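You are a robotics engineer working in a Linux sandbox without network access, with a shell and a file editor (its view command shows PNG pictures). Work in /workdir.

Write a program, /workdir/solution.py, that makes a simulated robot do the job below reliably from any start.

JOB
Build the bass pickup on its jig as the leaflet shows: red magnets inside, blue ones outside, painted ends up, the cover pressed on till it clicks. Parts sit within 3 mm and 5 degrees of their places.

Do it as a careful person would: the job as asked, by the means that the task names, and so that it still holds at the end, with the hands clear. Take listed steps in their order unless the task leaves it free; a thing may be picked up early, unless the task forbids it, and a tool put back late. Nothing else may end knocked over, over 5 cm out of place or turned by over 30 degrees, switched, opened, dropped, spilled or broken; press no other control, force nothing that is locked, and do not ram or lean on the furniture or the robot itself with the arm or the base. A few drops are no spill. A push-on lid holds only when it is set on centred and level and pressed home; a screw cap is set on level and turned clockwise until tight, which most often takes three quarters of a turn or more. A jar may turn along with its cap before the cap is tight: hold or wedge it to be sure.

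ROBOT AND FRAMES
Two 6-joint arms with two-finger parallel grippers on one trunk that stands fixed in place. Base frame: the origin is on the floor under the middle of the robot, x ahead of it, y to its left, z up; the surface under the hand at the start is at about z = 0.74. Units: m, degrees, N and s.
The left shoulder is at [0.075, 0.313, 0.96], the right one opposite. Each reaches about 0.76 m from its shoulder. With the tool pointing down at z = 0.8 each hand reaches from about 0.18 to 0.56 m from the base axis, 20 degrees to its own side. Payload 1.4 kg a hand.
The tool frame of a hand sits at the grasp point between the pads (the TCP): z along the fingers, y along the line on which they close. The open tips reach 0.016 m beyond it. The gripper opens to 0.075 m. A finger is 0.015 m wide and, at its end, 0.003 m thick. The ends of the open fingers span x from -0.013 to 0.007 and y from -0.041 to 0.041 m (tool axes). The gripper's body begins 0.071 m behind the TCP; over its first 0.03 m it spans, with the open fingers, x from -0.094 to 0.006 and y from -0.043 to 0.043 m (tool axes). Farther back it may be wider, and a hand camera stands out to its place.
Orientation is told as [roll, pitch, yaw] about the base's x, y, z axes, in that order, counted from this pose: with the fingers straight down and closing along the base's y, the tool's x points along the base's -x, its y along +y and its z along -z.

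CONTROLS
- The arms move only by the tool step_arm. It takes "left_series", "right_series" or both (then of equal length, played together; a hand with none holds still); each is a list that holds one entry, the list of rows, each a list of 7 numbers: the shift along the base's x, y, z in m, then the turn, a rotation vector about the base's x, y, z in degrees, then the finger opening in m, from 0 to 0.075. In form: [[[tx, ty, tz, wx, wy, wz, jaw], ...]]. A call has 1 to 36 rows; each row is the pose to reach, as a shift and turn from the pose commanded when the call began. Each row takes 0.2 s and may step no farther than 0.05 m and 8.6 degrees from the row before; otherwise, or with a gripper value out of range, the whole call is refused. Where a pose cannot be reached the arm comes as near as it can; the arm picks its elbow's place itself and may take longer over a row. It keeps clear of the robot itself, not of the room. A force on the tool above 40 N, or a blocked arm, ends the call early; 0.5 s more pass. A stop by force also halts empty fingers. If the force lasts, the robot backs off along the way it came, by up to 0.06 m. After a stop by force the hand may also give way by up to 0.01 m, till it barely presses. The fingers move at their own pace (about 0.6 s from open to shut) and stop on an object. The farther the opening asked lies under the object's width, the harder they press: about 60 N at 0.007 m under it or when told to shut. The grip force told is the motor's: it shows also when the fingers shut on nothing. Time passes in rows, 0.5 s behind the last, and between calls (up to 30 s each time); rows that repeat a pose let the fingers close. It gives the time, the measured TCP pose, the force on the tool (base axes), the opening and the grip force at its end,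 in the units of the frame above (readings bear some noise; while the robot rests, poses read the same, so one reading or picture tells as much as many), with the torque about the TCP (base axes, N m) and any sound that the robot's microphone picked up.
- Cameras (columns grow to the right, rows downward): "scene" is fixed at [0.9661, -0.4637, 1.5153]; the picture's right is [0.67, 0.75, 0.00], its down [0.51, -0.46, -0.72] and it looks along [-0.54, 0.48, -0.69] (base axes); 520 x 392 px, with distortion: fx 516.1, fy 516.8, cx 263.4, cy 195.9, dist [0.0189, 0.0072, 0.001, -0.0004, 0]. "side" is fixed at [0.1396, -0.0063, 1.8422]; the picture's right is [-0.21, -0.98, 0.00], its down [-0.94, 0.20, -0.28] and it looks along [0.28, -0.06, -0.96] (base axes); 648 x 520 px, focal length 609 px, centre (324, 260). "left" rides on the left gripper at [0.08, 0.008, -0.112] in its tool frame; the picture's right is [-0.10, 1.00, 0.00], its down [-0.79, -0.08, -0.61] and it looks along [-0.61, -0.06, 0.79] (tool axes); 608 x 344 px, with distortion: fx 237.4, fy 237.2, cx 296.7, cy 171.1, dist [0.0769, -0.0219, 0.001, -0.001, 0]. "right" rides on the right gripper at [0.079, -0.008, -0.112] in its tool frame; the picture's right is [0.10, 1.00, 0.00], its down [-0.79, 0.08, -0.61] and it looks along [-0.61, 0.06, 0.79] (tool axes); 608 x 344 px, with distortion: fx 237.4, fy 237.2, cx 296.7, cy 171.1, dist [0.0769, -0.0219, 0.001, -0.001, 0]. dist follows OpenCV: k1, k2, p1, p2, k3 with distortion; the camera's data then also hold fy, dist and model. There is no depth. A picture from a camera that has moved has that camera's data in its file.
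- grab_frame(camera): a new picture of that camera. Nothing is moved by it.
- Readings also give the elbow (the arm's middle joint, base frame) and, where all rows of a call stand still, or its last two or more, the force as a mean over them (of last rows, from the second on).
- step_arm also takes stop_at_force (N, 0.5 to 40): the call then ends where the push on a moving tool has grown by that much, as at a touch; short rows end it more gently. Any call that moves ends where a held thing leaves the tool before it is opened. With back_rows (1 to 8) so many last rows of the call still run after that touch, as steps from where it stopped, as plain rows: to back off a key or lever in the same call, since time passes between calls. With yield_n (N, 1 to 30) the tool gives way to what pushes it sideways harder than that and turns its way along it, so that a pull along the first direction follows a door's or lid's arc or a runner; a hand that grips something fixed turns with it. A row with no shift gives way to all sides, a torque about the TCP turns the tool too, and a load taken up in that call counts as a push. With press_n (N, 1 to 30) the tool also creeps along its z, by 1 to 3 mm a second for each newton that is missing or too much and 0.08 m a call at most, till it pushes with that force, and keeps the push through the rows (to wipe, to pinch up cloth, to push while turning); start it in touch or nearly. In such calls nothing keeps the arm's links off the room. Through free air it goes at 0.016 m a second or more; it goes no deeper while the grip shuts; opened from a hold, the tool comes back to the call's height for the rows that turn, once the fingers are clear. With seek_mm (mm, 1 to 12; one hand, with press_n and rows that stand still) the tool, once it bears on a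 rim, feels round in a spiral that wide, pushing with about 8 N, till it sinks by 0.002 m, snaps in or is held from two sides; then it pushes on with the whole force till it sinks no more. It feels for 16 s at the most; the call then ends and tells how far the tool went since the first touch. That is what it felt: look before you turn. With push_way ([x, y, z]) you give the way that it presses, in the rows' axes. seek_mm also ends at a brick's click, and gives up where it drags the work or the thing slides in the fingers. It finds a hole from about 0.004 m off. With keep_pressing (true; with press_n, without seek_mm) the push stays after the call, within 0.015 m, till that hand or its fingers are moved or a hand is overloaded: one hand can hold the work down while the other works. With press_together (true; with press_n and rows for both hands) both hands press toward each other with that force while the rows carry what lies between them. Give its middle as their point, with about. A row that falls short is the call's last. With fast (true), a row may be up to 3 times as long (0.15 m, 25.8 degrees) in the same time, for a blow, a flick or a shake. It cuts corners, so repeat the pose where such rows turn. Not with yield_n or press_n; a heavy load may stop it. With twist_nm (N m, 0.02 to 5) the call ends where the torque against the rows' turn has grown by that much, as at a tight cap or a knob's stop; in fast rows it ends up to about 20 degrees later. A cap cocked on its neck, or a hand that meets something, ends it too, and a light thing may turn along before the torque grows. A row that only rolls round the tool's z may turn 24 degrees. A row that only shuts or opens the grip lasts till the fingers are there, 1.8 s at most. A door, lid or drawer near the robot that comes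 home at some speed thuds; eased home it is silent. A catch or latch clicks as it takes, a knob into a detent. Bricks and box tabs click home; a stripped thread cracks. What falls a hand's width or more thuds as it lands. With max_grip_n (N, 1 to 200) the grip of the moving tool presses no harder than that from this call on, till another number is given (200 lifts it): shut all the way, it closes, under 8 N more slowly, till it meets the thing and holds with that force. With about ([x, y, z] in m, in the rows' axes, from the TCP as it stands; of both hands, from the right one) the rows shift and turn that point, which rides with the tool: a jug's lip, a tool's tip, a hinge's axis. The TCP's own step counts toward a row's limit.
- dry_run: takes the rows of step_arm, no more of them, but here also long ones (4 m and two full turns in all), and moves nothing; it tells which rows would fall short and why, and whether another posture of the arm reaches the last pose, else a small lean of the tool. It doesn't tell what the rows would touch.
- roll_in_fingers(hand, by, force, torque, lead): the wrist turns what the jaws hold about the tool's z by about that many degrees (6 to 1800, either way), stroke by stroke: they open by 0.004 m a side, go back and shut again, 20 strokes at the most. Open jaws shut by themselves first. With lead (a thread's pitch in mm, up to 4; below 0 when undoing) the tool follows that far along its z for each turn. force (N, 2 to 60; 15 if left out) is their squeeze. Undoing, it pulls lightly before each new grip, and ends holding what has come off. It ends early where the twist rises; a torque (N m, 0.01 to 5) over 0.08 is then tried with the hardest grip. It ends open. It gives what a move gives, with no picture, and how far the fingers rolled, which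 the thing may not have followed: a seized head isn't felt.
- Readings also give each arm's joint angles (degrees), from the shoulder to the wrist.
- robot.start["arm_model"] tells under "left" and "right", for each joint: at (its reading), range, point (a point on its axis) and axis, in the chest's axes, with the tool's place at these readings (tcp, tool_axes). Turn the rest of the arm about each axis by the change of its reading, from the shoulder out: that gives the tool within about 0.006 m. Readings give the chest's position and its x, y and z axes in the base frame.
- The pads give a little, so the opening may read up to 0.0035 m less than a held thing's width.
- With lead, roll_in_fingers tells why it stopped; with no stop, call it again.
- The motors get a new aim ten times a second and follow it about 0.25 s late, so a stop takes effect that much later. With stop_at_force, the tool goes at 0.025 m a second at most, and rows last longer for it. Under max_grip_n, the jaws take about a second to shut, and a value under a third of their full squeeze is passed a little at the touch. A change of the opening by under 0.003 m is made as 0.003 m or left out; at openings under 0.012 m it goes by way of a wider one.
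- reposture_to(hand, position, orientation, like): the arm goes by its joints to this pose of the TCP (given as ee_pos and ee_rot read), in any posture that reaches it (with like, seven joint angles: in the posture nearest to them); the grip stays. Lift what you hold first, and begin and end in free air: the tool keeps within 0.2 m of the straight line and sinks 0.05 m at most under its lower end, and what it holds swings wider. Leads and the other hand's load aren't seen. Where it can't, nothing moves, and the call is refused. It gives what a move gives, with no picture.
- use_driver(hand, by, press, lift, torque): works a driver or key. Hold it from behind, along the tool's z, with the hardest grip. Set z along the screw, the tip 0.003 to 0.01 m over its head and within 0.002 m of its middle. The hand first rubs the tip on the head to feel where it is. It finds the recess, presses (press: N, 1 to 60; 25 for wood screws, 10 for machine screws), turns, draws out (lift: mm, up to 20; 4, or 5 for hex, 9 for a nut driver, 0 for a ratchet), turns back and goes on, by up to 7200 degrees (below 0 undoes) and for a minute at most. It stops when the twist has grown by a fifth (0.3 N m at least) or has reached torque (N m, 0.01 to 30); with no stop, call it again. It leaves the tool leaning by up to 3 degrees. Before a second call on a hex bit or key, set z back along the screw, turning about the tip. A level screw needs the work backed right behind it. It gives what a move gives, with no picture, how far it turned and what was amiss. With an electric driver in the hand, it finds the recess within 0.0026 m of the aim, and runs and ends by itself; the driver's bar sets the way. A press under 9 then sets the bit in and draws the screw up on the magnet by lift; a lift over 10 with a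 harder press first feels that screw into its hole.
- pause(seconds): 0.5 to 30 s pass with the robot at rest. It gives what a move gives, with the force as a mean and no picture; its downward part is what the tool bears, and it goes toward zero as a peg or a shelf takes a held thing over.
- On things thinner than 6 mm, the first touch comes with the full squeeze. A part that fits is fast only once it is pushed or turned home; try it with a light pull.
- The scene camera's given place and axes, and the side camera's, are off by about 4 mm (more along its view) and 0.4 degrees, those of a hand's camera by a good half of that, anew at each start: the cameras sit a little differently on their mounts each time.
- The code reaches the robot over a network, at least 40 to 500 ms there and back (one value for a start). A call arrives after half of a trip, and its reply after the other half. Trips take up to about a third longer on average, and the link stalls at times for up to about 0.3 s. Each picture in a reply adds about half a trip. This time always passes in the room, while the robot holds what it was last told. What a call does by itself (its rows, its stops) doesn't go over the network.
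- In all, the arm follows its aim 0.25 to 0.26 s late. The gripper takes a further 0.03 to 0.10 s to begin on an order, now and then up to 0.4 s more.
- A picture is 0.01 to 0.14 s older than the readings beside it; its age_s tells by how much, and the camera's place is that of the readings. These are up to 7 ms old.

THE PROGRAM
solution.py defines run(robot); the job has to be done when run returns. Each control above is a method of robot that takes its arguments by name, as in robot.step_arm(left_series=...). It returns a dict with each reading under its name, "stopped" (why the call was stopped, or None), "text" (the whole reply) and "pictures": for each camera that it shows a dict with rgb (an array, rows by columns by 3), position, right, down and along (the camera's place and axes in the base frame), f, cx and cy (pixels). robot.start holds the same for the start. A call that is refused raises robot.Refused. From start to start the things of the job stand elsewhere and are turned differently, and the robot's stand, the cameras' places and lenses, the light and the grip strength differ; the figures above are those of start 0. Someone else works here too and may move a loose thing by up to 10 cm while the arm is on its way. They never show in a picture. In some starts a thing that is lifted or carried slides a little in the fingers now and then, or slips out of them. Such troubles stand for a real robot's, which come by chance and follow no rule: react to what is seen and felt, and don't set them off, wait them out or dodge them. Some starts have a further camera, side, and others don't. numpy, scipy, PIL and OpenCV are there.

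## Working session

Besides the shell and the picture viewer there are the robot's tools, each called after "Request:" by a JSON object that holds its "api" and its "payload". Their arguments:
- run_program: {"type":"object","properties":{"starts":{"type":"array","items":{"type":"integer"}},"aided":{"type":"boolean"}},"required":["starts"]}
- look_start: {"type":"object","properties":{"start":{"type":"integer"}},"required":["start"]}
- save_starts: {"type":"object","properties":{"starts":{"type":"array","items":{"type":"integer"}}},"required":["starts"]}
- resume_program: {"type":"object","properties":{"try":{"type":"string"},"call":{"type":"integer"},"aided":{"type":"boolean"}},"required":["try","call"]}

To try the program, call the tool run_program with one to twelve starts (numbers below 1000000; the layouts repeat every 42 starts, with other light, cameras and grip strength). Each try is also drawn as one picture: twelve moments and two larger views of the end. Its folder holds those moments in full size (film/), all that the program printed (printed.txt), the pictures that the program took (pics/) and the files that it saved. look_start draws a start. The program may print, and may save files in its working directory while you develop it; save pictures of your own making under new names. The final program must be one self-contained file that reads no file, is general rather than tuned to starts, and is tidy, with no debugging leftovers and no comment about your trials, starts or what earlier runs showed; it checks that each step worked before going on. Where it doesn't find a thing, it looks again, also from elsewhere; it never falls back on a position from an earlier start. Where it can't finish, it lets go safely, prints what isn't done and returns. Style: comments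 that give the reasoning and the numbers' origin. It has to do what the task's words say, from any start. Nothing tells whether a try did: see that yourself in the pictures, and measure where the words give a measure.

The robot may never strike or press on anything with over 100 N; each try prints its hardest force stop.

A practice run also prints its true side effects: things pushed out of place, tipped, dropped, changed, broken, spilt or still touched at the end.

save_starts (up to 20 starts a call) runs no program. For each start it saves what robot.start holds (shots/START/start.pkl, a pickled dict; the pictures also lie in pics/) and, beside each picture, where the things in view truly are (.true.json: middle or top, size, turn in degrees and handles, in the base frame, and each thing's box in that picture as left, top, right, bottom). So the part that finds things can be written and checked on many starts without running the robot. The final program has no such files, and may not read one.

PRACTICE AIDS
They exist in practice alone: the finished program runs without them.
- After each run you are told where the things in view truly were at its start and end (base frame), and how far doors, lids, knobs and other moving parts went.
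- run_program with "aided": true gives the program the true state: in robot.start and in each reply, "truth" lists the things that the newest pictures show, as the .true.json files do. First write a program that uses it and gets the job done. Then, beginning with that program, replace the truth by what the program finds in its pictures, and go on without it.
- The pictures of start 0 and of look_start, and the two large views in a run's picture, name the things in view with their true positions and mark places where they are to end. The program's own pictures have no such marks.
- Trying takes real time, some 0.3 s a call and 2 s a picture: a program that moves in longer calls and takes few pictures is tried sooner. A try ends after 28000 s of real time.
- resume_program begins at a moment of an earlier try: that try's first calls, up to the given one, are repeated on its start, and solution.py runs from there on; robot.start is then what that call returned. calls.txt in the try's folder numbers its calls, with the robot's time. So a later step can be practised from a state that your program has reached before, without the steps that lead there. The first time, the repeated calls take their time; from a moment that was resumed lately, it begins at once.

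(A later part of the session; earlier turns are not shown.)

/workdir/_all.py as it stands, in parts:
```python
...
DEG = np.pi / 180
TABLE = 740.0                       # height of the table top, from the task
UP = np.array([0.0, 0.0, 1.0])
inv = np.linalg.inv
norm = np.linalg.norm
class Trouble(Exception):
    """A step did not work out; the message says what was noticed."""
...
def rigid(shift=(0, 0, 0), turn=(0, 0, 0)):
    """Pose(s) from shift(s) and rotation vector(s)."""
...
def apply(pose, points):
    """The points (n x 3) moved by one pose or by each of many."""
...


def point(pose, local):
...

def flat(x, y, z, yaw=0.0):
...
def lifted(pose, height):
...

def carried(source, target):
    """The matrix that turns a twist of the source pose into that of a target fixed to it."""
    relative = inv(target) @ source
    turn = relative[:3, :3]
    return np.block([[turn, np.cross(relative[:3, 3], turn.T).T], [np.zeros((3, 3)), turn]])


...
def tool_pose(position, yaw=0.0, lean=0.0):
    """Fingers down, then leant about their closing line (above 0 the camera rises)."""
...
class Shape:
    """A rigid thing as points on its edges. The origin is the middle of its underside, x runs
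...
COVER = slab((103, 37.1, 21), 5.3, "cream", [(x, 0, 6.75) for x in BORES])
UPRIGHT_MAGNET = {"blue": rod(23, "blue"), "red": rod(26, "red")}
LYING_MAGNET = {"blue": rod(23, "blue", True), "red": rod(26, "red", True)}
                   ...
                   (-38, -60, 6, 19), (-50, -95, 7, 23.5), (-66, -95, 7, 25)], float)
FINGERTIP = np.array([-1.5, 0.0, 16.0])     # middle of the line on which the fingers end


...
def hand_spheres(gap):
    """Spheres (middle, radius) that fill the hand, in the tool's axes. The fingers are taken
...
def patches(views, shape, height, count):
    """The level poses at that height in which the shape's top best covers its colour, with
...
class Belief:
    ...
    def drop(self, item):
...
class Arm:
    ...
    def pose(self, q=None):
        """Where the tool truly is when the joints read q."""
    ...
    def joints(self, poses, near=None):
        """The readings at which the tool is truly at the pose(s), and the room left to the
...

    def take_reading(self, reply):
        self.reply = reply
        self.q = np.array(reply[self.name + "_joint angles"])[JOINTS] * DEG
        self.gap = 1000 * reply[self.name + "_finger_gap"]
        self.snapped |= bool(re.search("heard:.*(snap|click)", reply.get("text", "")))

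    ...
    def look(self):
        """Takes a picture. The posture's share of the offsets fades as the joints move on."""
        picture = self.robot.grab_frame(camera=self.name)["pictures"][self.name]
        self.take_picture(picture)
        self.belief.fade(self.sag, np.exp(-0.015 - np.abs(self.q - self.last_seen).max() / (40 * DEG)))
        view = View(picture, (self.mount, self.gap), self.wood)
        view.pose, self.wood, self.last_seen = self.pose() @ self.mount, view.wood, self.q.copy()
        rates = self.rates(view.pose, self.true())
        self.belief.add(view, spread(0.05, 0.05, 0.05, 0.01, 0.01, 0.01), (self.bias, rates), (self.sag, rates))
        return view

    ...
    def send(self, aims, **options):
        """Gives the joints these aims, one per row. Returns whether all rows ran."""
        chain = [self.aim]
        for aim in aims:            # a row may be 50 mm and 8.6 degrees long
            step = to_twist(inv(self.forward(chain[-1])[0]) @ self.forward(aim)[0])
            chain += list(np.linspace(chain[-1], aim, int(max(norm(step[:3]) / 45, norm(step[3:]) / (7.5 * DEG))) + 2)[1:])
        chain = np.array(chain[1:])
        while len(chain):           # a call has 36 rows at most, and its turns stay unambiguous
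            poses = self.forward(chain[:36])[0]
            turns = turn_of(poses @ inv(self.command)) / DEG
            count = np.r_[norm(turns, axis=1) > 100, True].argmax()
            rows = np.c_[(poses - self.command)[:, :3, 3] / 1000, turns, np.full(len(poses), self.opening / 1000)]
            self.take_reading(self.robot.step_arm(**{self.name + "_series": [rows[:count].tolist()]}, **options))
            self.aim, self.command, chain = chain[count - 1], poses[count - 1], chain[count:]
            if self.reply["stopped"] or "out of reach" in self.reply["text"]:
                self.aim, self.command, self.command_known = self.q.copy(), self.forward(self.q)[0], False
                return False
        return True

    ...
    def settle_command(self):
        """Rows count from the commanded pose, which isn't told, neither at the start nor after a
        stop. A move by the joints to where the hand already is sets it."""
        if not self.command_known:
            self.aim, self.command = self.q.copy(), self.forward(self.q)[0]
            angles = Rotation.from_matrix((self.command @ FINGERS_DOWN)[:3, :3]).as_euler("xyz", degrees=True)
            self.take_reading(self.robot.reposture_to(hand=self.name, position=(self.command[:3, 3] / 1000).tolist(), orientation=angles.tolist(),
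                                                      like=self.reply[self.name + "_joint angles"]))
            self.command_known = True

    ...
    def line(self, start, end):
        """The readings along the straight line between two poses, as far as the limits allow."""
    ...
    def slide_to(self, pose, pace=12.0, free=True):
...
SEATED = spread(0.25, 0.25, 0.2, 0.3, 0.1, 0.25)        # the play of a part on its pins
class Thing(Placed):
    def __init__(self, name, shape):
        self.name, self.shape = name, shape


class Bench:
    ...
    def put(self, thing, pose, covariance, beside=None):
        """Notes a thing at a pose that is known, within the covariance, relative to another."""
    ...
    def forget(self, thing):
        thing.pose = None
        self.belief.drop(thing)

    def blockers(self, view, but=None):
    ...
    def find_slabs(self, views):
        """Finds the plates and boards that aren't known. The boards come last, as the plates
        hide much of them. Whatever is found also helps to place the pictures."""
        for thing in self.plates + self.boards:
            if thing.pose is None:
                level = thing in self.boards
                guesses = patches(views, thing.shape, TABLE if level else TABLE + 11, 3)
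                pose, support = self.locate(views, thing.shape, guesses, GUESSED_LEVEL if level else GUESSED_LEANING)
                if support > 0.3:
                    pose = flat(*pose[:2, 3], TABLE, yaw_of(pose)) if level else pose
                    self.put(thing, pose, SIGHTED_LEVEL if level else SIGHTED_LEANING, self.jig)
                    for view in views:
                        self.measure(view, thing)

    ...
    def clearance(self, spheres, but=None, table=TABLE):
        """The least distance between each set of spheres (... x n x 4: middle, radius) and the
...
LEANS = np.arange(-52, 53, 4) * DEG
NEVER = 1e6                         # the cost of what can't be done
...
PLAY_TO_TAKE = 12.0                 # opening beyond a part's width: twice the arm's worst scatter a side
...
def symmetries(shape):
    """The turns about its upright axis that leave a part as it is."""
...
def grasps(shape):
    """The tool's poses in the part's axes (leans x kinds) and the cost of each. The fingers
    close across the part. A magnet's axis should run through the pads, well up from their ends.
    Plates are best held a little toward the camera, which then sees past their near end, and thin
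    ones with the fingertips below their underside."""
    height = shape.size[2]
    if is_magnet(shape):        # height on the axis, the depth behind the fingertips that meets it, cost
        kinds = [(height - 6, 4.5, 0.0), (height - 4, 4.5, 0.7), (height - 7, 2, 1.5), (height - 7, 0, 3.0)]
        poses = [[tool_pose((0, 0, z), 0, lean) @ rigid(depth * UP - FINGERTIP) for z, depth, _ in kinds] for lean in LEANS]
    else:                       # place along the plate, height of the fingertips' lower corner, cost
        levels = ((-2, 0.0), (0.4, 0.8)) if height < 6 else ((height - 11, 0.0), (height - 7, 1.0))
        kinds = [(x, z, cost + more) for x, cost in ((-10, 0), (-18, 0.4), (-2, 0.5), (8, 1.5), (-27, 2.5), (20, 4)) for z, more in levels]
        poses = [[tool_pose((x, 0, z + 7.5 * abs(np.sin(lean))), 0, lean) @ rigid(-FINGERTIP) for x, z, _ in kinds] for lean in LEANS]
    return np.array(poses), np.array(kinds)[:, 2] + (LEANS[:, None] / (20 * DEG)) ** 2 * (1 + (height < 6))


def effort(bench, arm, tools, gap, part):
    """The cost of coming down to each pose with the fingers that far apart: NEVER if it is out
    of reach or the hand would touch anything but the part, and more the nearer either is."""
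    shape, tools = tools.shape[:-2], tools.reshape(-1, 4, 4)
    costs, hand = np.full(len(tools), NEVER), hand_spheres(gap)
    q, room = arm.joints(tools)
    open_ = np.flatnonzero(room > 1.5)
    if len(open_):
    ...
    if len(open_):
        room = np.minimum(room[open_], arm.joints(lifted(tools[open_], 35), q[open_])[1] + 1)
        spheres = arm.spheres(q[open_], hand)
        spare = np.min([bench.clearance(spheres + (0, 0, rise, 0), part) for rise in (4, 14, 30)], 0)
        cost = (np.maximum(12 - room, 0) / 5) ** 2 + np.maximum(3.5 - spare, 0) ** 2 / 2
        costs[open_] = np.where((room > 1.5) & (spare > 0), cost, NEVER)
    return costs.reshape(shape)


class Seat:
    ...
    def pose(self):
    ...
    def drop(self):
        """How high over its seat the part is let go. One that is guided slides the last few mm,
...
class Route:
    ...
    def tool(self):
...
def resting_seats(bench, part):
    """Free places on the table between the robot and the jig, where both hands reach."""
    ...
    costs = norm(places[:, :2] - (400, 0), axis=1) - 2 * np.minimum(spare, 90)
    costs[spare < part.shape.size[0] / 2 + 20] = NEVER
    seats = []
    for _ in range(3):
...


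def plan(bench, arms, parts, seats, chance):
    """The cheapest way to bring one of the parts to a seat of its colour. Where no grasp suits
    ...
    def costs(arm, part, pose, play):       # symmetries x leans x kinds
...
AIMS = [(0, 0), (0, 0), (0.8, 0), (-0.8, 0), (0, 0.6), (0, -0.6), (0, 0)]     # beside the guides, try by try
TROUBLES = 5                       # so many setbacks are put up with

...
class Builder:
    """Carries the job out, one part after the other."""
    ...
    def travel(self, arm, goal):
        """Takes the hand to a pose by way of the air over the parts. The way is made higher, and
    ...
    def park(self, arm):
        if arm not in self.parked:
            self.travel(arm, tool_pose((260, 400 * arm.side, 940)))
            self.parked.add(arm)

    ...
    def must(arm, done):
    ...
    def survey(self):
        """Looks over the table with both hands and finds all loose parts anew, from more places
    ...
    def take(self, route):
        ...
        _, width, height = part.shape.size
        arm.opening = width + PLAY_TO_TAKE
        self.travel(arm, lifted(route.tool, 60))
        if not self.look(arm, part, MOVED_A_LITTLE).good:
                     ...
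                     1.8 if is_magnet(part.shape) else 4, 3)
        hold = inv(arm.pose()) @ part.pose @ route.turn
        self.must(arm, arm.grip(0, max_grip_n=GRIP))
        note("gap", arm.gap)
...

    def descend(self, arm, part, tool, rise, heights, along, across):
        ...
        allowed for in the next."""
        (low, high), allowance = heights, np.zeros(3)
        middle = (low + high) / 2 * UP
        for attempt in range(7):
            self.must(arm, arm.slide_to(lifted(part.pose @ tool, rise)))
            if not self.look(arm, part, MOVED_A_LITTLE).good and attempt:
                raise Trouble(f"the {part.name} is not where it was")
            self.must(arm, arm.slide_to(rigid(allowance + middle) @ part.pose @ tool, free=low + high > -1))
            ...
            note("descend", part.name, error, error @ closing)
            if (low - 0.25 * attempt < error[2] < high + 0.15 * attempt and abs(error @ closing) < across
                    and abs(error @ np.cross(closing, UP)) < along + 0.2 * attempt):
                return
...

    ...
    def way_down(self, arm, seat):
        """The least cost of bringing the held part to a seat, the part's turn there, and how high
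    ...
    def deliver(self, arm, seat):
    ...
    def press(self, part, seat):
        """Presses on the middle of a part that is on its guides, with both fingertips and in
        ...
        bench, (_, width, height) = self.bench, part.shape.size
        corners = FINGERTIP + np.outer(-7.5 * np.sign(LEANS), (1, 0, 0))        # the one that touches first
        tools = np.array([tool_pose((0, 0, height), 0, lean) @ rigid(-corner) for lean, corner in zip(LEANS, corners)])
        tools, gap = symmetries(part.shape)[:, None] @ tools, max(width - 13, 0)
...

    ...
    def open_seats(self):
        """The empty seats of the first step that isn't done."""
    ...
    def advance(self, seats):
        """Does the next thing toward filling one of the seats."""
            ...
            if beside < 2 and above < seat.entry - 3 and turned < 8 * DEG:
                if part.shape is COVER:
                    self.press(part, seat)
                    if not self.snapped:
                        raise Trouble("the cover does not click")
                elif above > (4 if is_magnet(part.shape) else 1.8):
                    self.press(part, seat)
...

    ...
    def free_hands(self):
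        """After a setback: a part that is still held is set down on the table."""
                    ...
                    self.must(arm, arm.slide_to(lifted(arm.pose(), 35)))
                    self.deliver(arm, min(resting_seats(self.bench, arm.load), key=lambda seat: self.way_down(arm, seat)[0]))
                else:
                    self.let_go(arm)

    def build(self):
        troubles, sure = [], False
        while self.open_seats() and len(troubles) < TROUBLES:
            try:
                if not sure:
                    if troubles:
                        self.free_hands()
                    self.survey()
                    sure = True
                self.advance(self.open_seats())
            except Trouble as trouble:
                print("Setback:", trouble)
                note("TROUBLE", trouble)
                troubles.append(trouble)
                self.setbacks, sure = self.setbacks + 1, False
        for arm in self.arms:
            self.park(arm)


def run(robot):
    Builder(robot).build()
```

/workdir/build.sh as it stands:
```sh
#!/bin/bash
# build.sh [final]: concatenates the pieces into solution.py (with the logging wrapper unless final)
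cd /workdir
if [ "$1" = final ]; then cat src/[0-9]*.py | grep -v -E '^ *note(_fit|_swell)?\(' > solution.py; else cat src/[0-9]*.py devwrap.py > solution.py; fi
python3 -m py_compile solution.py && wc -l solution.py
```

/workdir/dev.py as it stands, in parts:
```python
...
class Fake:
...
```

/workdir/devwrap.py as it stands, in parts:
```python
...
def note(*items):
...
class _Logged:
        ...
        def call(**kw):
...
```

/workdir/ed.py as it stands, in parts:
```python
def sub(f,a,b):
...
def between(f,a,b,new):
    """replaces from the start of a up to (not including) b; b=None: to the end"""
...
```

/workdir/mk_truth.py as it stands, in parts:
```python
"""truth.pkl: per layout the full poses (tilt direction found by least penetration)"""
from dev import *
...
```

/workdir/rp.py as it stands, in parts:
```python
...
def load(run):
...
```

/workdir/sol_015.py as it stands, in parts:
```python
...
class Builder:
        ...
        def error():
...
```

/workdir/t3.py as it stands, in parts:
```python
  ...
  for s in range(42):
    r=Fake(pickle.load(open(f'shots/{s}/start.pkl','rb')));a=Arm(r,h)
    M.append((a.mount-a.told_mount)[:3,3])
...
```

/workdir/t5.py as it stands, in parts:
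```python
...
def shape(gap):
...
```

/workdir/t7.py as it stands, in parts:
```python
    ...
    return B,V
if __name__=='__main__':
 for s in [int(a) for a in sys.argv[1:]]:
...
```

```bash
cd /workdir && cat > t26.py <<'E'
"""offline planning over all layouts: t26.py [steps] [starts]"""
from dev import *
import dev
TR=pickle.load(open('truth.pkl','rb'))
def describe(r):
    T=r.tool;tip=point(r.grasp,FINGERTIP)
    return (f"{r.arm.name[0]}{min(r.cost,99):.1f} l{np.arcsin(-r.grasp[0,2])/DEG:.0f} x{tip[0]:.0f} z{tip[2]-7.5*abs(r.grasp[0,2]):.1f}"+(f" y{tip[1]:.0f}" if abs(tip[1])>.3 else "")+(f" r{np.arcsin(r.grasp[2,1])/DEG:.0f}" if abs(r.grasp[2,1])>.01 else "")+("" if r.seat.entry else " REST"))
def setup(s):
    b=Builder(Fake(pickle.load(open(f'shots/{s}/start.pkl','rb'))));B=b.bench;P=TR[s]
    for t in [B.jig]+B.boards+B.plates:B.put(t,P[t.name].copy(),SEATED)
    M=list(P['magnets'])
    for m in B.magnets:
        k=[i for i,x in enumerate(M) if x[0]==m.shape.colour][0];c,ly,Q=M.pop(k);B.put(m,Q,SEATED)
        if ly:m.shape=LYING_MAGNET[c]
    x,y=P['jig'][:2,3]
    B.leaflet=Thing('l',Shape((150,440,320),None));B.leaflet.pose=rigid((x+90,y,TABLE),(0,26*DEG,0))@rigid((75,0,0))
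    return b
def play(s,steps):
    b=setup(s);B=b.bench;out=[]
    for name,seats in b.steps.items():
        for _ in range(12):
            free=[x for x in seats if x not in b.seated]
            if not free:break
            parts=[p for p in B.plates+B.magnets if p not in b.seated.values() and any(x.colour==p.shape.colour for x in free)]
            if name[0:3] in steps:
                r=plan(B,b.arms,parts,free,lambda sh:0);out.append(f"{r.part.shape.colour[:3]} {describe(r)}")
                if not r.seat.entry and r.cost<NEVER:
                    r.part.shape=UPRIGHT_MAGNET.get(r.part.shape.colour,r.part.shape);B.put(r.part,r.seat.pose,SEATED);continue
                part=r.part
            else:part=parts[0]
            seat=r.seat if name[0:3] in steps and r.seat.entry else [x for x in free if x.colour==part.shape.colour][0]
            part.shape=UPRIGHT_MAGNET.get(part.shape.colour,part.shape);part.pose=seat.pose;b.seat(part,seat)
    return out
if __name__=='__main__':
    steps=sys.argv[1];S=[int(a) for a in sys.argv[2:]] or range(42)
    for s in S:print(s,' | '.join(play(s,steps)),flush=True)
E
time python3 t26.py bas,coi,top,cov
```

```text
0 bra l3.2 l-20 x-18 z-2.0 | cop r1.8 l-24 x-10 z3.0 | bla l4.3 l-24 x-18 z0.4 | cre l2.0 l-28 x-10 z10.0
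1 bra l1.8 l-16 x-18 z-2.0 | cop r0.0 l-0 x-10 z3.0 | bla l2.0 l-20 x-10 z-2.0 | cre l1.0 l-20 x-10 z10.0
2 bra l9.8 l-0 x-10 z-2.0 REST | bra r4.8 l24 x-10 z0.4 | cop r4.7 l-40 x-10 z3.0 | bla l12.0 l-12 x-10 z0.4 REST | bla r5.4 l28 x-10 z0.4 | cre r5.4 l-44 x-18 z10.0
3 bra l11.0 l-44 x-18 z-2.0 | cop r6.2 l-48 x-10 z3.0 | bla l11.7 l-44 x-18 z-2.0 | cre l6.3 l-48 x-10 z10.0
4 bra r99.0 l-0 x-10 z-2.0 | cop r0.0 l-0 x-10 z3.0 | bla l4.3 l-28 x-10 z-2.0 | cre r0.8 l-16 x-10 z10.0
5 bra l4.2 l-24 x-18 z-2.0 | cop r0.0 l-0 x-10 z3.0 | bla r3.6 l-24 x-18 z-2.0 | cre r0.4 l-12 x-10 z10.0
6 bra l4.0 l-28 x-10 z-2.0 | cop r0.0 l4 x-10 z3.0 | bla l4.3 l-28 x-10 z-2.0 | cre r0.0 l-4 x-10 z10.0
7 bra l0.3 l-8 x-10 z-2.0 | cop r1.0 l-20 x-10 z3.0 | bla l0.0 l-0 x-10 z-2.0 | cre l0.0 l-0 x-10 z10.0
8 bra l0.0 l-0 x-10 z-2.0 | cop r1.0 l-20 x-10 z3.0 | bla l0.0 l-0 x-10 z-2.0 | cre l0.0 l-0 x-10 z10.0
9 bra l5.7 l-32 x-10 z-2.0 | cop r0.7 l-16 x-10 z3.0 | bla l6.4 l-32 x-10 z-2.0 | cre r0.8 l-16 x-10 z10.0
10 bra l0.8 l-0 x-10 z0.4 | cop r1.0 l-20 x-10 z3.0 | bla l0.0 l-0 x-10 z-2.0 | cre l0.0 l-0 x-10 z10.0
11 bra l8.6 l32 x-18 z0.4 | cop r6.2 l-48 x-10 z3.0 | bla l12.0 l-44 x-10 z-2.0 | cre l4.5 l32 x-2 z10.0
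12 bra l1.1 l-8 x-2 z-2.0 | cop r2.2 l-28 x-10 z3.0 | bla l0.0 l-0 x-10 z-2.0 | cre l0.0 l-0 x-10 z10.0
13 bra l0.3 l8 x-10 z-2.0 | cop l0.0 l-0 x-10 z3.0 | bla l0.0 l-0 x-10 z-2.0 | cre l1.0 l-0 x-10 z14.0
14 bra r99.0 l-4 x-10 z-2.0 | cop r0.2 l-8 x-10 z3.0 | bla r8.8 l-40 x-10 z-2.0 | cre r2.0 l-28 x-10 z10.0
15 bra l99.0 l-0 x-10 z-2.0 | cop r1.0 l-20 x-10 z3.0 | bla l0.0 l-0 x-10 z-2.0 | cre l0.0 l-0 x-10 z10.0
16 bra l0.0 l-0 x-10 z-2.0 | cop r1.0 l-20 x-10 z3.0 | bla l0.0 l-0 x-10 z-2.0 | cre l0.0 l-0 x-10 z10.0
17 bra l1.8 l-16 x-18 z-2.0 | cop r0.0 l-0 x-10 z3.0 | bla l2.0 l-20 x-10 z-2.0 | cre l1.0 l-20 x-10 z10.0
18 bra l7.1 l-32 x-2 z-2.0 | cop r0.7 l-16 x-10 z3.0 | bla l6.4 l-32 x-10 z-2.0 | cre l3.3 l-36 x-10 z10.0
19 bra l3.9 l-24 x-10 z0.4 | cop r1.8 l-24 x-10 z3.0 | bla l3.4 l-24 x-10 z-2.0 | cre l1.9 l-24 x-10 z10.0
20 bra l6.3 l20 x-18 z-2.0 | cop r9.6 l-52 x-10 z7.0 | bla l9.3 l-36 x-10 z-2.0 | cre l5.0 l-44 x-10 z10.0
21 bra l1.8 l-16 x-18 z-2.0 | cop r0.0 l-0 x-10 z3.0 | bla l2.0 l-20 x-10 z-2.0 | cre l1.0 l-20 x-10 z10.0
22 bra l4.4 l12 x-10 z-2.0 | cop r6.9 l-12 x-10 z3.0 REST | cop l1.5 l20 x-10 z3.0 | bla l7.3 l-32 x-2 z-2.0 | cre l3.7 l-36 x-10 z10.0
23 bra l0.8 l-0 x-10 z0.4 | cop l0.0 l-0 x-10 z3.0 | bla l0.0 l-0 x-10 z-2.0 | cre l0.0 l-0 x-10 z10.0
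24 bra l3.0 l-24 x-10 z-2.0 | cop r1.8 l-24 x-10 z3.0 | bla l3.4 l-24 x-10 z-2.0 | cre l1.9 l-24 x-10 z10.0
25 bra l5.7 l-32 x-18 z-2.0 | cop r0.7 l-16 x-10 z3.0 | bla l6.1 l-32 x-18 z-2.0 | cre r2.6 l-32 x-10 z10.0
26 bra l0.3 l-8 x-10 z-2.0 | cop r0.2 l-8 x-10 z3.0 | bla l0.5 l-8 x-10 z-2.0 | cre l0.3 l-8 x-10 z10.0
27 bra l0.1 l-4 x-10 z-2.0 | cop r5.0 l-44 x-10 z3.0 | bla l0.3 l-8 x-10 z-2.0 | cre l0.2 l-8 x-10 z10.0
28 bra l0.1 l-4 x-10 z-2.0 | cop l2.9 l-32 x-10 z3.0 | bla l0.3 l-8 x-10 z-2.0 | cre l0.2 l-8 x-10 z10.0
29 bra l0.5 l4 x-18 z-2.0 | cop r1.0 l-20 x-10 z3.0 | bla l0.0 l-0 x-10 z-2.0 | cre l0.0 l-0 x-10 z10.0
30 bra l4.8 l-20 x8 z0.4 | cop r0.0 l-0 x-10 z3.0 | bla l2.0 l-20 x-10 z-2.0 | cre l1.0 l-20 x-10 z10.0
31 bra l4.9 l20 x-10 z-2.0 | cop l9.6 l-44 x-27 z3.0 | bla l9.0 l-40 x-10 z-2.0 | cre l4.9 l-40 x-10 z10.0
32 bra l1.8 l-16 x-18 z-2.0 | cop r0.0 l-0 x-10 z3.0 | bla l2.0 l-20 x-10 z-2.0 | cre l1.0 l-20 x-10 z10.0
33 bra l0.3 l-8 x-10 z-2.0 | cop r0.2 l-8 x-10 z3.0 | bla l0.5 l-8 x-10 z-2.0 | cre l0.3 l-8 x-10 z10.0
34 bra r99.0 l-4 x-10 z-2.0 | cop r0.2 l-4 x-10 z3.0 | bla r8.8 l-40 x-10 z-2.0 | cre r2.0 l-28 x-10 z10.0
35 bra l8.9 l-40 x-18 z-2.0 | cop r0.2 l-8 x-10 z3.0 | bla r8.8 l-40 x-10 z-2.0 | cre r2.0 l-28 x-10 z10.0
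36 bra l7.0 l24 x-10 z-2.0 | cop r3.0 l-24 x-18 z7.0 | bla l3.5 l-24 x-10 z-2.0 | cre l2.0 l-28 x-10 z10.0
37 bra l5.7 l-32 x-18 z-2.0 | cop r3.4 l-16 x-10 z3.0 | bla l6.1 l-32 x-18 z-2.0 | cre r3.2 l-36 x-10 z10.0
38 bra l2.0 l-20 x-10 z-2.0 | cop r0.0 l-0 x-10 z3.0 | bla l2.0 l-20 x-10 z-2.0 | cre r1.4 l-4 x-18 z14.0
39 bra l5.7 l-32 x-10 z-2.0 | cop r0.7 l-16 x-10 z3.0 | bla l6.4 l-32 x-10 z-2.0 | cre l3.3 l-36 x-10 z10.0
40 bra l1.9 l-16 x-2 z-2.0 | cop r3.3 l-36 x-10 z3.0 | bla l1.4 l-16 x-10 z-2.0 | cre l0.8 l-16 x-10 z10.0
41 bra l0.0 l-0 x-10 z-2.0 | cop r1.0 l-20 x-10 z3.0 | bla l0.0 l-0 x-10 z-2.0 | cre l0.0 l-0 x-10 z10.0
real	2m5.215s
user	2m4.371s
sys	0m0.636s
```

```bash
cd /workdir && grep -v -E "thread |descend|^\[[0-9]+\] (gap|hold|deliver|down|threaded)" runs/025_start1/notes.txt | cut -c1-150 | grep -v -E "^  (jig|plate b|magnet b|blue|red)"; cat runs/025_start1/printed.txt | tail -5
```

```text
[15] survey 
  baseplate [384.90 244.10 749.00] -43 8 
  coil [ 530.10 -308.20  751.10] -154 1 
  top plate [480.30 162.60 756.80] -179 1 
  cover [466.80 102.50 749.70] -175 0 
[15] route baseplate left c2.0 lean-20 x-10 z0.6 yaw-42
[18] TROUBLE the baseplate is not where it was
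[34] survey 
  baseplate [286.10 261.80 741.20] -46 1 
  coil [ 533.90 -305.60  751.20] -153 1 
  top plate [481.20 165.40 756.90] -179 1 
  cover [467.80 105.20 749.70] -175 0 
[34] route baseplate left c4.5 lean-20 x-10 z3.0 yaw-46
[64] left baseplate 1.02 -0.12 0.01
[64] route coil right c0.2 lean-8 x-10 z4.0 yaw27
[94] left coil 0.38 -0.68 0.01
[94] route blue magnet right c0.0 lean-0 x0 z12.5 yaw1
[118] left blue magnet 0.25 -0.01 0.02
[118] route red magnet right c0.0 lean-0 x0 z15.5 yaw1
[145] left red magnet 0.22 -0.69 0.02
[145] route red magnet right c0.0 lean-0 x0 z15.5 yaw1
[175] left red magnet 0.25 0.77 0.02
[175] route blue magnet right c0.0 lean-0 x0 z12.5 yaw1
[202] left blue magnet 0.43 -1.21 0.03
[202] route top plate left c2.0 lean-20 x-10 z0.6 yaw2
[230] left top plate 1.02 -1.27 0.01
[230] route cover left c1.1 lean-20 x-10 z12.6 yaw6
[255] left cover 0.57 1.53 0.00
[255] press right -12.00 1.22
[263] pushed 4 [-0.7, -0.1, 7.1] (np.float64(0.0), np.float64(28.252313713740147)) [ 0.86 -1.08 21.72]
[264] pushed 10 [0.2, -0.3, 12.0] (np.float64(0.0), np.float64(51.368427598901874)) [ 0.92 -2.25 21.67]
[265] !! None | ['heard: snap']
[265] pushed 15 [0.5, -0.3, 18.2] (np.float64(0.0), np.float64(70.23972856543584)) [ 1.82 -3.03 19.95]
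[270] pressed 0.14 0.63 0.01
Setback: the baseplate is not where it was
cpu 63 s, calls 271, t 527.3
```

```bash
cd /workdir && cat ed.py && cat > e1.py <<'E'
from ed import *
sub('1','''def carried(source, target):''','''def drawn_back(tool, distance):
    """The tool's pose(s) as nearly straight up as goes without moving along the closing line."""
    up = UP - tool[..., :3, 1] * tool[..., 2:3, 1]
    return rigid(distance * up / norm(up, axis=-1, keepdims=True)) @ tool


def carried(source, target):''')
between('5','''    else:                       # place along the plate''','''def effort(''','''    else:                       # place along and across the plate, height of the fingertips' lower corner, cost
        levels = [(0, height - 11, 0.0), (0, height - 7, 1.0)]
        if height < 6:          # one that is propped on an edge is met by the lower finger first, lest it slip off
            levels = [(0, -2, 0.0), (0, 0.4, 0.8), (-2.5, 1.3, 3.0), (2.5, 1.3, 3.0), (-2.5, 2.6, 5.0), (2.5, 2.6, 5.0)]
        kinds = [(x, y, z, cost + more) for x, cost in ((-10, 0), (-18, 0.4), (-2, 0.5), (8, 1.5), (-27, 2.5), (20, 4)) for y, z, more in levels]
        poses = [[tool_pose((x, y, z + 7.5 * abs(np.sin(lean))), 0, lean) @ rigid(-FINGERTIP) for x, y, z, _ in kinds] for lean in LEANS]
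    return np.array(poses), np.array(kinds)[:, -1] + (LEANS[:, None] / (20 * DEG)) ** 2 * (1 + (height < 6))


''')
sub('5','''        room = np.minimum(room[open_], arm.joints(lifted(tools[open_], 35), q[open_])[1] + 1)
        spheres = arm.spheres(q[open_], hand)
        spare = np.min([bench.clearance(spheres + (0, 0, rise, 0), part) for rise in (4, 14, 30)], 0)
''','''        room = np.minimum(room[open_], arm.joints(drawn_back(tools[open_], 35), q[open_])[1] + 1)
        spheres, up = arm.spheres(q[open_], hand), (drawn_back(tools[open_], 1) - tools[open_])[:, None, :, 3]
        spare = np.min([bench.clearance(spheres + rise * up, part) for rise in (4, 14, 30)], 0)
''')
sub('6','self.travel(arm, lifted(route.tool, 60))','self.travel(arm, drawn_back(route.tool, 60))')
sub('6','''        hold = inv(arm.pose()) @ part.pose @ route.turn
''','''        short = apply(inv(part.pose) @ arm.pose(), TIP_CORNERS)[:, 2].min()
        if height < 6 and short > 0.5:      # nearly shut, the fingers get lower beside a propped plate
            arm.opening = width + 3
            self.must(arm, arm.slide_to(lifted(arm.pose(), -short), free=False))
        hold = inv(arm.pose()) @ part.pose @ route.turn
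''')
sub('1','''FINGERTIP = np.array([-1.5, 0.0, 16.0])     # middle of the line on which the fingers end
''','''TIP_CORNERS = np.array([(6.0, 0, 16), (-9, 0, 16)])     # the line on which the fingers end
FINGERTIP = TIP_CORNERS.mean(0)
''')
sub('6','''        (low, high), allowance = heights, np.zeros(3)
        middle = (low + high) / 2 * UP
        for attempt in range(7):
            self.must(arm, arm.slide_to(lifted(part.pose @ tool, rise)))
''','''        (low, high), allowance = heights, np.zeros(3)
        up = (drawn_back(part.pose @ tool, 1) - part.pose @ tool)[:3, 3]
        middle = (low + high) / 2 * up
        for attempt in range(7):
            self.must(arm, arm.slide_to(drawn_back(part.pose @ tool, rise)))
''')
sub('6','''            if (low - 0.25 * attempt < error[2] < high + 0.15 * attempt and abs(error @ closing) < across
                    and abs(error @ np.cross(closing, UP)) < along + 0.2 * attempt):''','''            if (low - 0.25 * attempt < error @ up < high + 0.15 * attempt and abs(error @ closing) < across
                    and abs(error @ np.cross(closing, up)) < along + 0.2 * attempt):''')
sub('6','''        corners = FINGERTIP + np.outer(-7.5 * np.sign(LEANS), (1, 0, 0))        # the one that touches first
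''','''        corners = TIP_CORNERS[1 * (LEANS > 0)]          # the one that touches first
''')
E
python3 e1.py && python3 t26.py bas 4 14 15 34 30 36 11 21 && python3 t26.py coi 36 3 22
```

```text
def sub(f,a,b):
    f=f if '/' in f or f.startswith('dev') else [x for x in __import__('glob').glob('/workdir/src/*') if x.split('/')[-1].startswith(f+'_')][0]
    s=open(f).read(); assert s.count(a)==1,(f,a[:60],s.count(a)); open(f,'w').write(s.replace(a,b))
def between(f,a,b,new):
    """replaces from the start of a up to (not including) b; b=None: to the end"""
    f=f if '/' in f or f.startswith('dev') else [x for x in __import__('glob').glob('/workdir/src/*') if x.split('/')[-1].startswith(f+'_')][0]
    s=open(f).read(); assert s.count(a)==1,(f,a[:60],s.count(a)); i=s.index(a); j=len(s) if b is None else s.index(b,i+1); open(f,'w').write(s[:i]+new+s[j:])
4 bra r99.0 l-0 x-10 z-2.0
14 bra r3.3 l-8 x-10 z1.3 y-2
15 bra l4.3 l-16 x-10 z1.3 y2
34 bra r7.3 l-28 x-18 z1.3 y-2
30 bra l4.8 l-20 x8 z0.4
36 bra l7.7 l28 x-10 z-2.0
11 bra l8.9 l32 x-18 z0.4
21 bra l1.8 l-16 x-18 z-2.0
36 cop r3.0 l-24 x-18 z7.0
3 cop r6.2 l-48 x-10 z3.0
22 cop r7.1 l-16 x-10 z3.0 REST | cop l1.5 l20 x-10 z3.0
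```

```bash
cd /workdir && cat > t27.py <<'E'
from t26 import *
b=setup(4);B=b.bench;part=B.plates[0];print(part.pose)
G,C=grasps(part.shape)
for arm in b.arms:
  for k in range(2):
    T=part.pose@symmetries(part.shape)[k]@G[:,:6]
    q,room=arm.joints(T);cl=B.clearance(arm.spheres(q,hand_spheres(54)),part)
    print(arm.name,k,room[3:-3:2,0].round(),cl[13].round(2))
E
python3 t27.py
```

```text
[[ -0.02  -0.97   0.26 374.06]
 [  1.    -0.02   0.   119.97]
 [  0.     0.26   0.97 745.57]
 [  0.     0.     0.     1.  ]]
left 0 [-12.  -8.  -4.  -1.   2.   6.   8.  11.  14.  16.  18.] [-3.9  -2.45 -2.45 -2.   -2.01 -2.  ]
left 1 [41. 40. 38. 35. 33. 30. 26. 19. 12.  3. -6.] [-3.9  -2.45 -2.   -2.45 -2.   -2.01]
right 0 [ 25.  19.  11. -99. -99. -99. -99. -99. -99. -99. -99.] [-6.96 -4.9  -4.77 -3.47 -3.66 -2.35]
right 1 [-99. -99. -99. -99. -99. -99. -17. -17. -17. -19. -22.] [-3.86 -2.45 -2.   -2.45 -2.   -2.45]
```

```bash
cd /workdir && python3 - <<'E'
from t26 import *
for s in (4,14,15,34):print(s,TR[s]['baseplate'][:3,2])
Q=TR[4]['baseplate'];TR[4]['baseplate']=rigid((378,120,745.6))@rigid(turn=(0,-15*DEG,0))@flat(0,0,0,91*DEG)
pickle.dump(TR,open('truth.pkl','wb'))
print(play(4,'bas'))
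E
python3 t26.py mag 2>&1 | cut -c1-230 | awk '{print}' | grep -E "REST|[lr](9|[1-9][0-9])\.[0-9]"
```

```text
4 [0.26 0.   0.97]
14 [-0.24 -0.03  0.97]
15 [-0.31 -0.    0.95]
34 [-0.3   0.09  0.95]
['bra r3.1 l-4 x-10 z1.3 y-2']
Still running in the background as job /tmp/bash_jobs.1000/f69e28de9b01 (pid 5173).
```

```bash
cd /workdir && cat > e2.py <<'E'
from ed import *
# where a part was last believed to be is a guess for the next survey
sub('4','''        self.name, self.shape = name, shape
''','''        self.name, self.shape = name, shape
        self.former = []            # the pose that it had when it was lost sight of, if any
''')
sub('4','''        thing.pose = None
        self.belief.drop(thing)
''','''        if thing.pose is not None:
            thing.former, thing.pose = [thing.pose], None
            self.belief.drop(thing)
''')
sub('4','''                guesses = patches(views, thing.shape, TABLE if level else TABLE + 11, 3)
''','''                guesses = thing.former + patches(views, thing.shape, TABLE if level else TABLE + 11, 3)
''')
sub('3','''            self.take_reading(self.robot.step_arm(**{self.name + "_series": [rows[:count].tolist()]}, **options))
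''','''            self.take_reading(self.call("step_arm", **{self.name + "_series": [rows[:count].tolist()]}, **options))
''')
sub('3','''            self.take_reading(self.robot.reposture_to(hand=self.name, position=(self.command[:3, 3] / 1000).tolist(), orientation=angles.tolist(),
                                                      like=self.reply[self.name + "_joint angles"]))
''','''            self.take_reading(self.call("reposture_to", hand=self.name, position=(self.command[:3, 3] / 1000).tolist(),
                                        orientation=angles.tolist(), like=self.reply[self.name + "_joint angles"]))
''')
sub('3','''    def take_reading(self, reply):''','''    def call(self, control, **arguments):
        try:
            return getattr(self.robot, control)(**arguments)
        except self.robot.Refused as refusal:
            raise Trouble(f"{control} was refused: {refusal}") from None

    def take_reading(self, reply):''')
sub('3','''self.robot.grab_frame(camera=self.name)''','''self.call("grab_frame", camera=self.name)''')
sub('6','''                if part.shape is COVER:
                    self.press(part, seat)
                    if not self.snapped:
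''','''                if part.shape is COVER:
                    if not self.snapped:
                        self.press(part, seat)
                    if not self.snapped:
''')
sub('6','''        arm.opening = width + PLAY_TO_TAKE
''','''        arm.opening, arm.snapped = width + PLAY_TO_TAKE, False
''')
between('6','''    def build(self):''',None,'''    def build(self):
        """Works through the steps. After a setback it frees the hands and looks everything over anew."""
        troubles, sure = 0, False
        while self.open_seats() and troubles < TROUBLES and self.setbacks < TROUBLES // 2:
            try:
                if not sure:
                    self.free_hands()
                    self.survey()
                    sure = True
                self.advance(self.open_seats())
            except Trouble as trouble:
                print("Setback:", trouble)
                note("TROUBLE", trouble)
                troubles, self.setbacks, sure = troubles + 1, self.setbacks + 1, False

    def finish(self):
        """Leaves the hands empty and clear of the work, and tells how far the job has got."""
        for action in [self.free_hands] + [lambda arm=arm: self.park(arm) for arm in self.arms]:
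            for _ in range(3):
                try:
                    action()
                    break
                except Trouble as trouble:
                    print("While clearing away:", trouble)
        undone = [name for name, seats in self.steps.items() if any(seat not in self.seated for seat in seats)]
        print("Not done: " + ", ".join(undone) if undone else "The pickup is built and its cover has clicked.")


def run(robot):
    builder = Builder(robot)
    try:
        builder.build()
    finally:
        builder.finish()
''')
sub('6','TROUBLES = 5                       #','TROUBLES = 10                       #')
sub('6','''            if arm not in self.parked:
                arm.settle_command()
                if arm.load and''','''            if arm not in self.parked and (arm.load or arm.opening < 75):
                arm.settle_command()
                if arm.load and''')
sub('6','''                    self.deliver(arm, min(resting_seats(self.bench, arm.load), key=lambda seat: self.way_down(arm, seat)[0]))
''','''                    self.deliver(arm, min(resting_seats(self.bench, arm.load), key=lambda seat: self.way_down(arm, seat)[0]))
''')
sub('5','''    costs[spare < part.shape.size[0] / 2 + 20] = NEVER
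''','''    costs[spare < min(part.shape.size[0] / 2 + 20, spare.max())] = NEVER
''')
E
python3 e2.py && ./build.sh; cat /tmp/bash_jobs.1000/f69e28de9b01/stdout
```

```text
1772 solution.py
4 [0.26 0.   0.97]
14 [-0.24 -0.03  0.97]
15 [-0.31 -0.    0.95]
34 [-0.3   0.09  0.95]
['bra r3.1 l-4 x-10 z1.3 y-2']
29 blu r0.0 l4 x-0 z12.0 | red r0.3 l8 x-1 z14.5 | red r0.7 l12 x-1 z14.0 | blu r9.8 l44 x0 z10.8
38 blu r0.0 l-0 x0 z12.5 | red r0.0 l-0 x0 z15.5 | red r0.0 l-0 x0 z15.5 | blu r99.0 l-0 x0 z12.5
```

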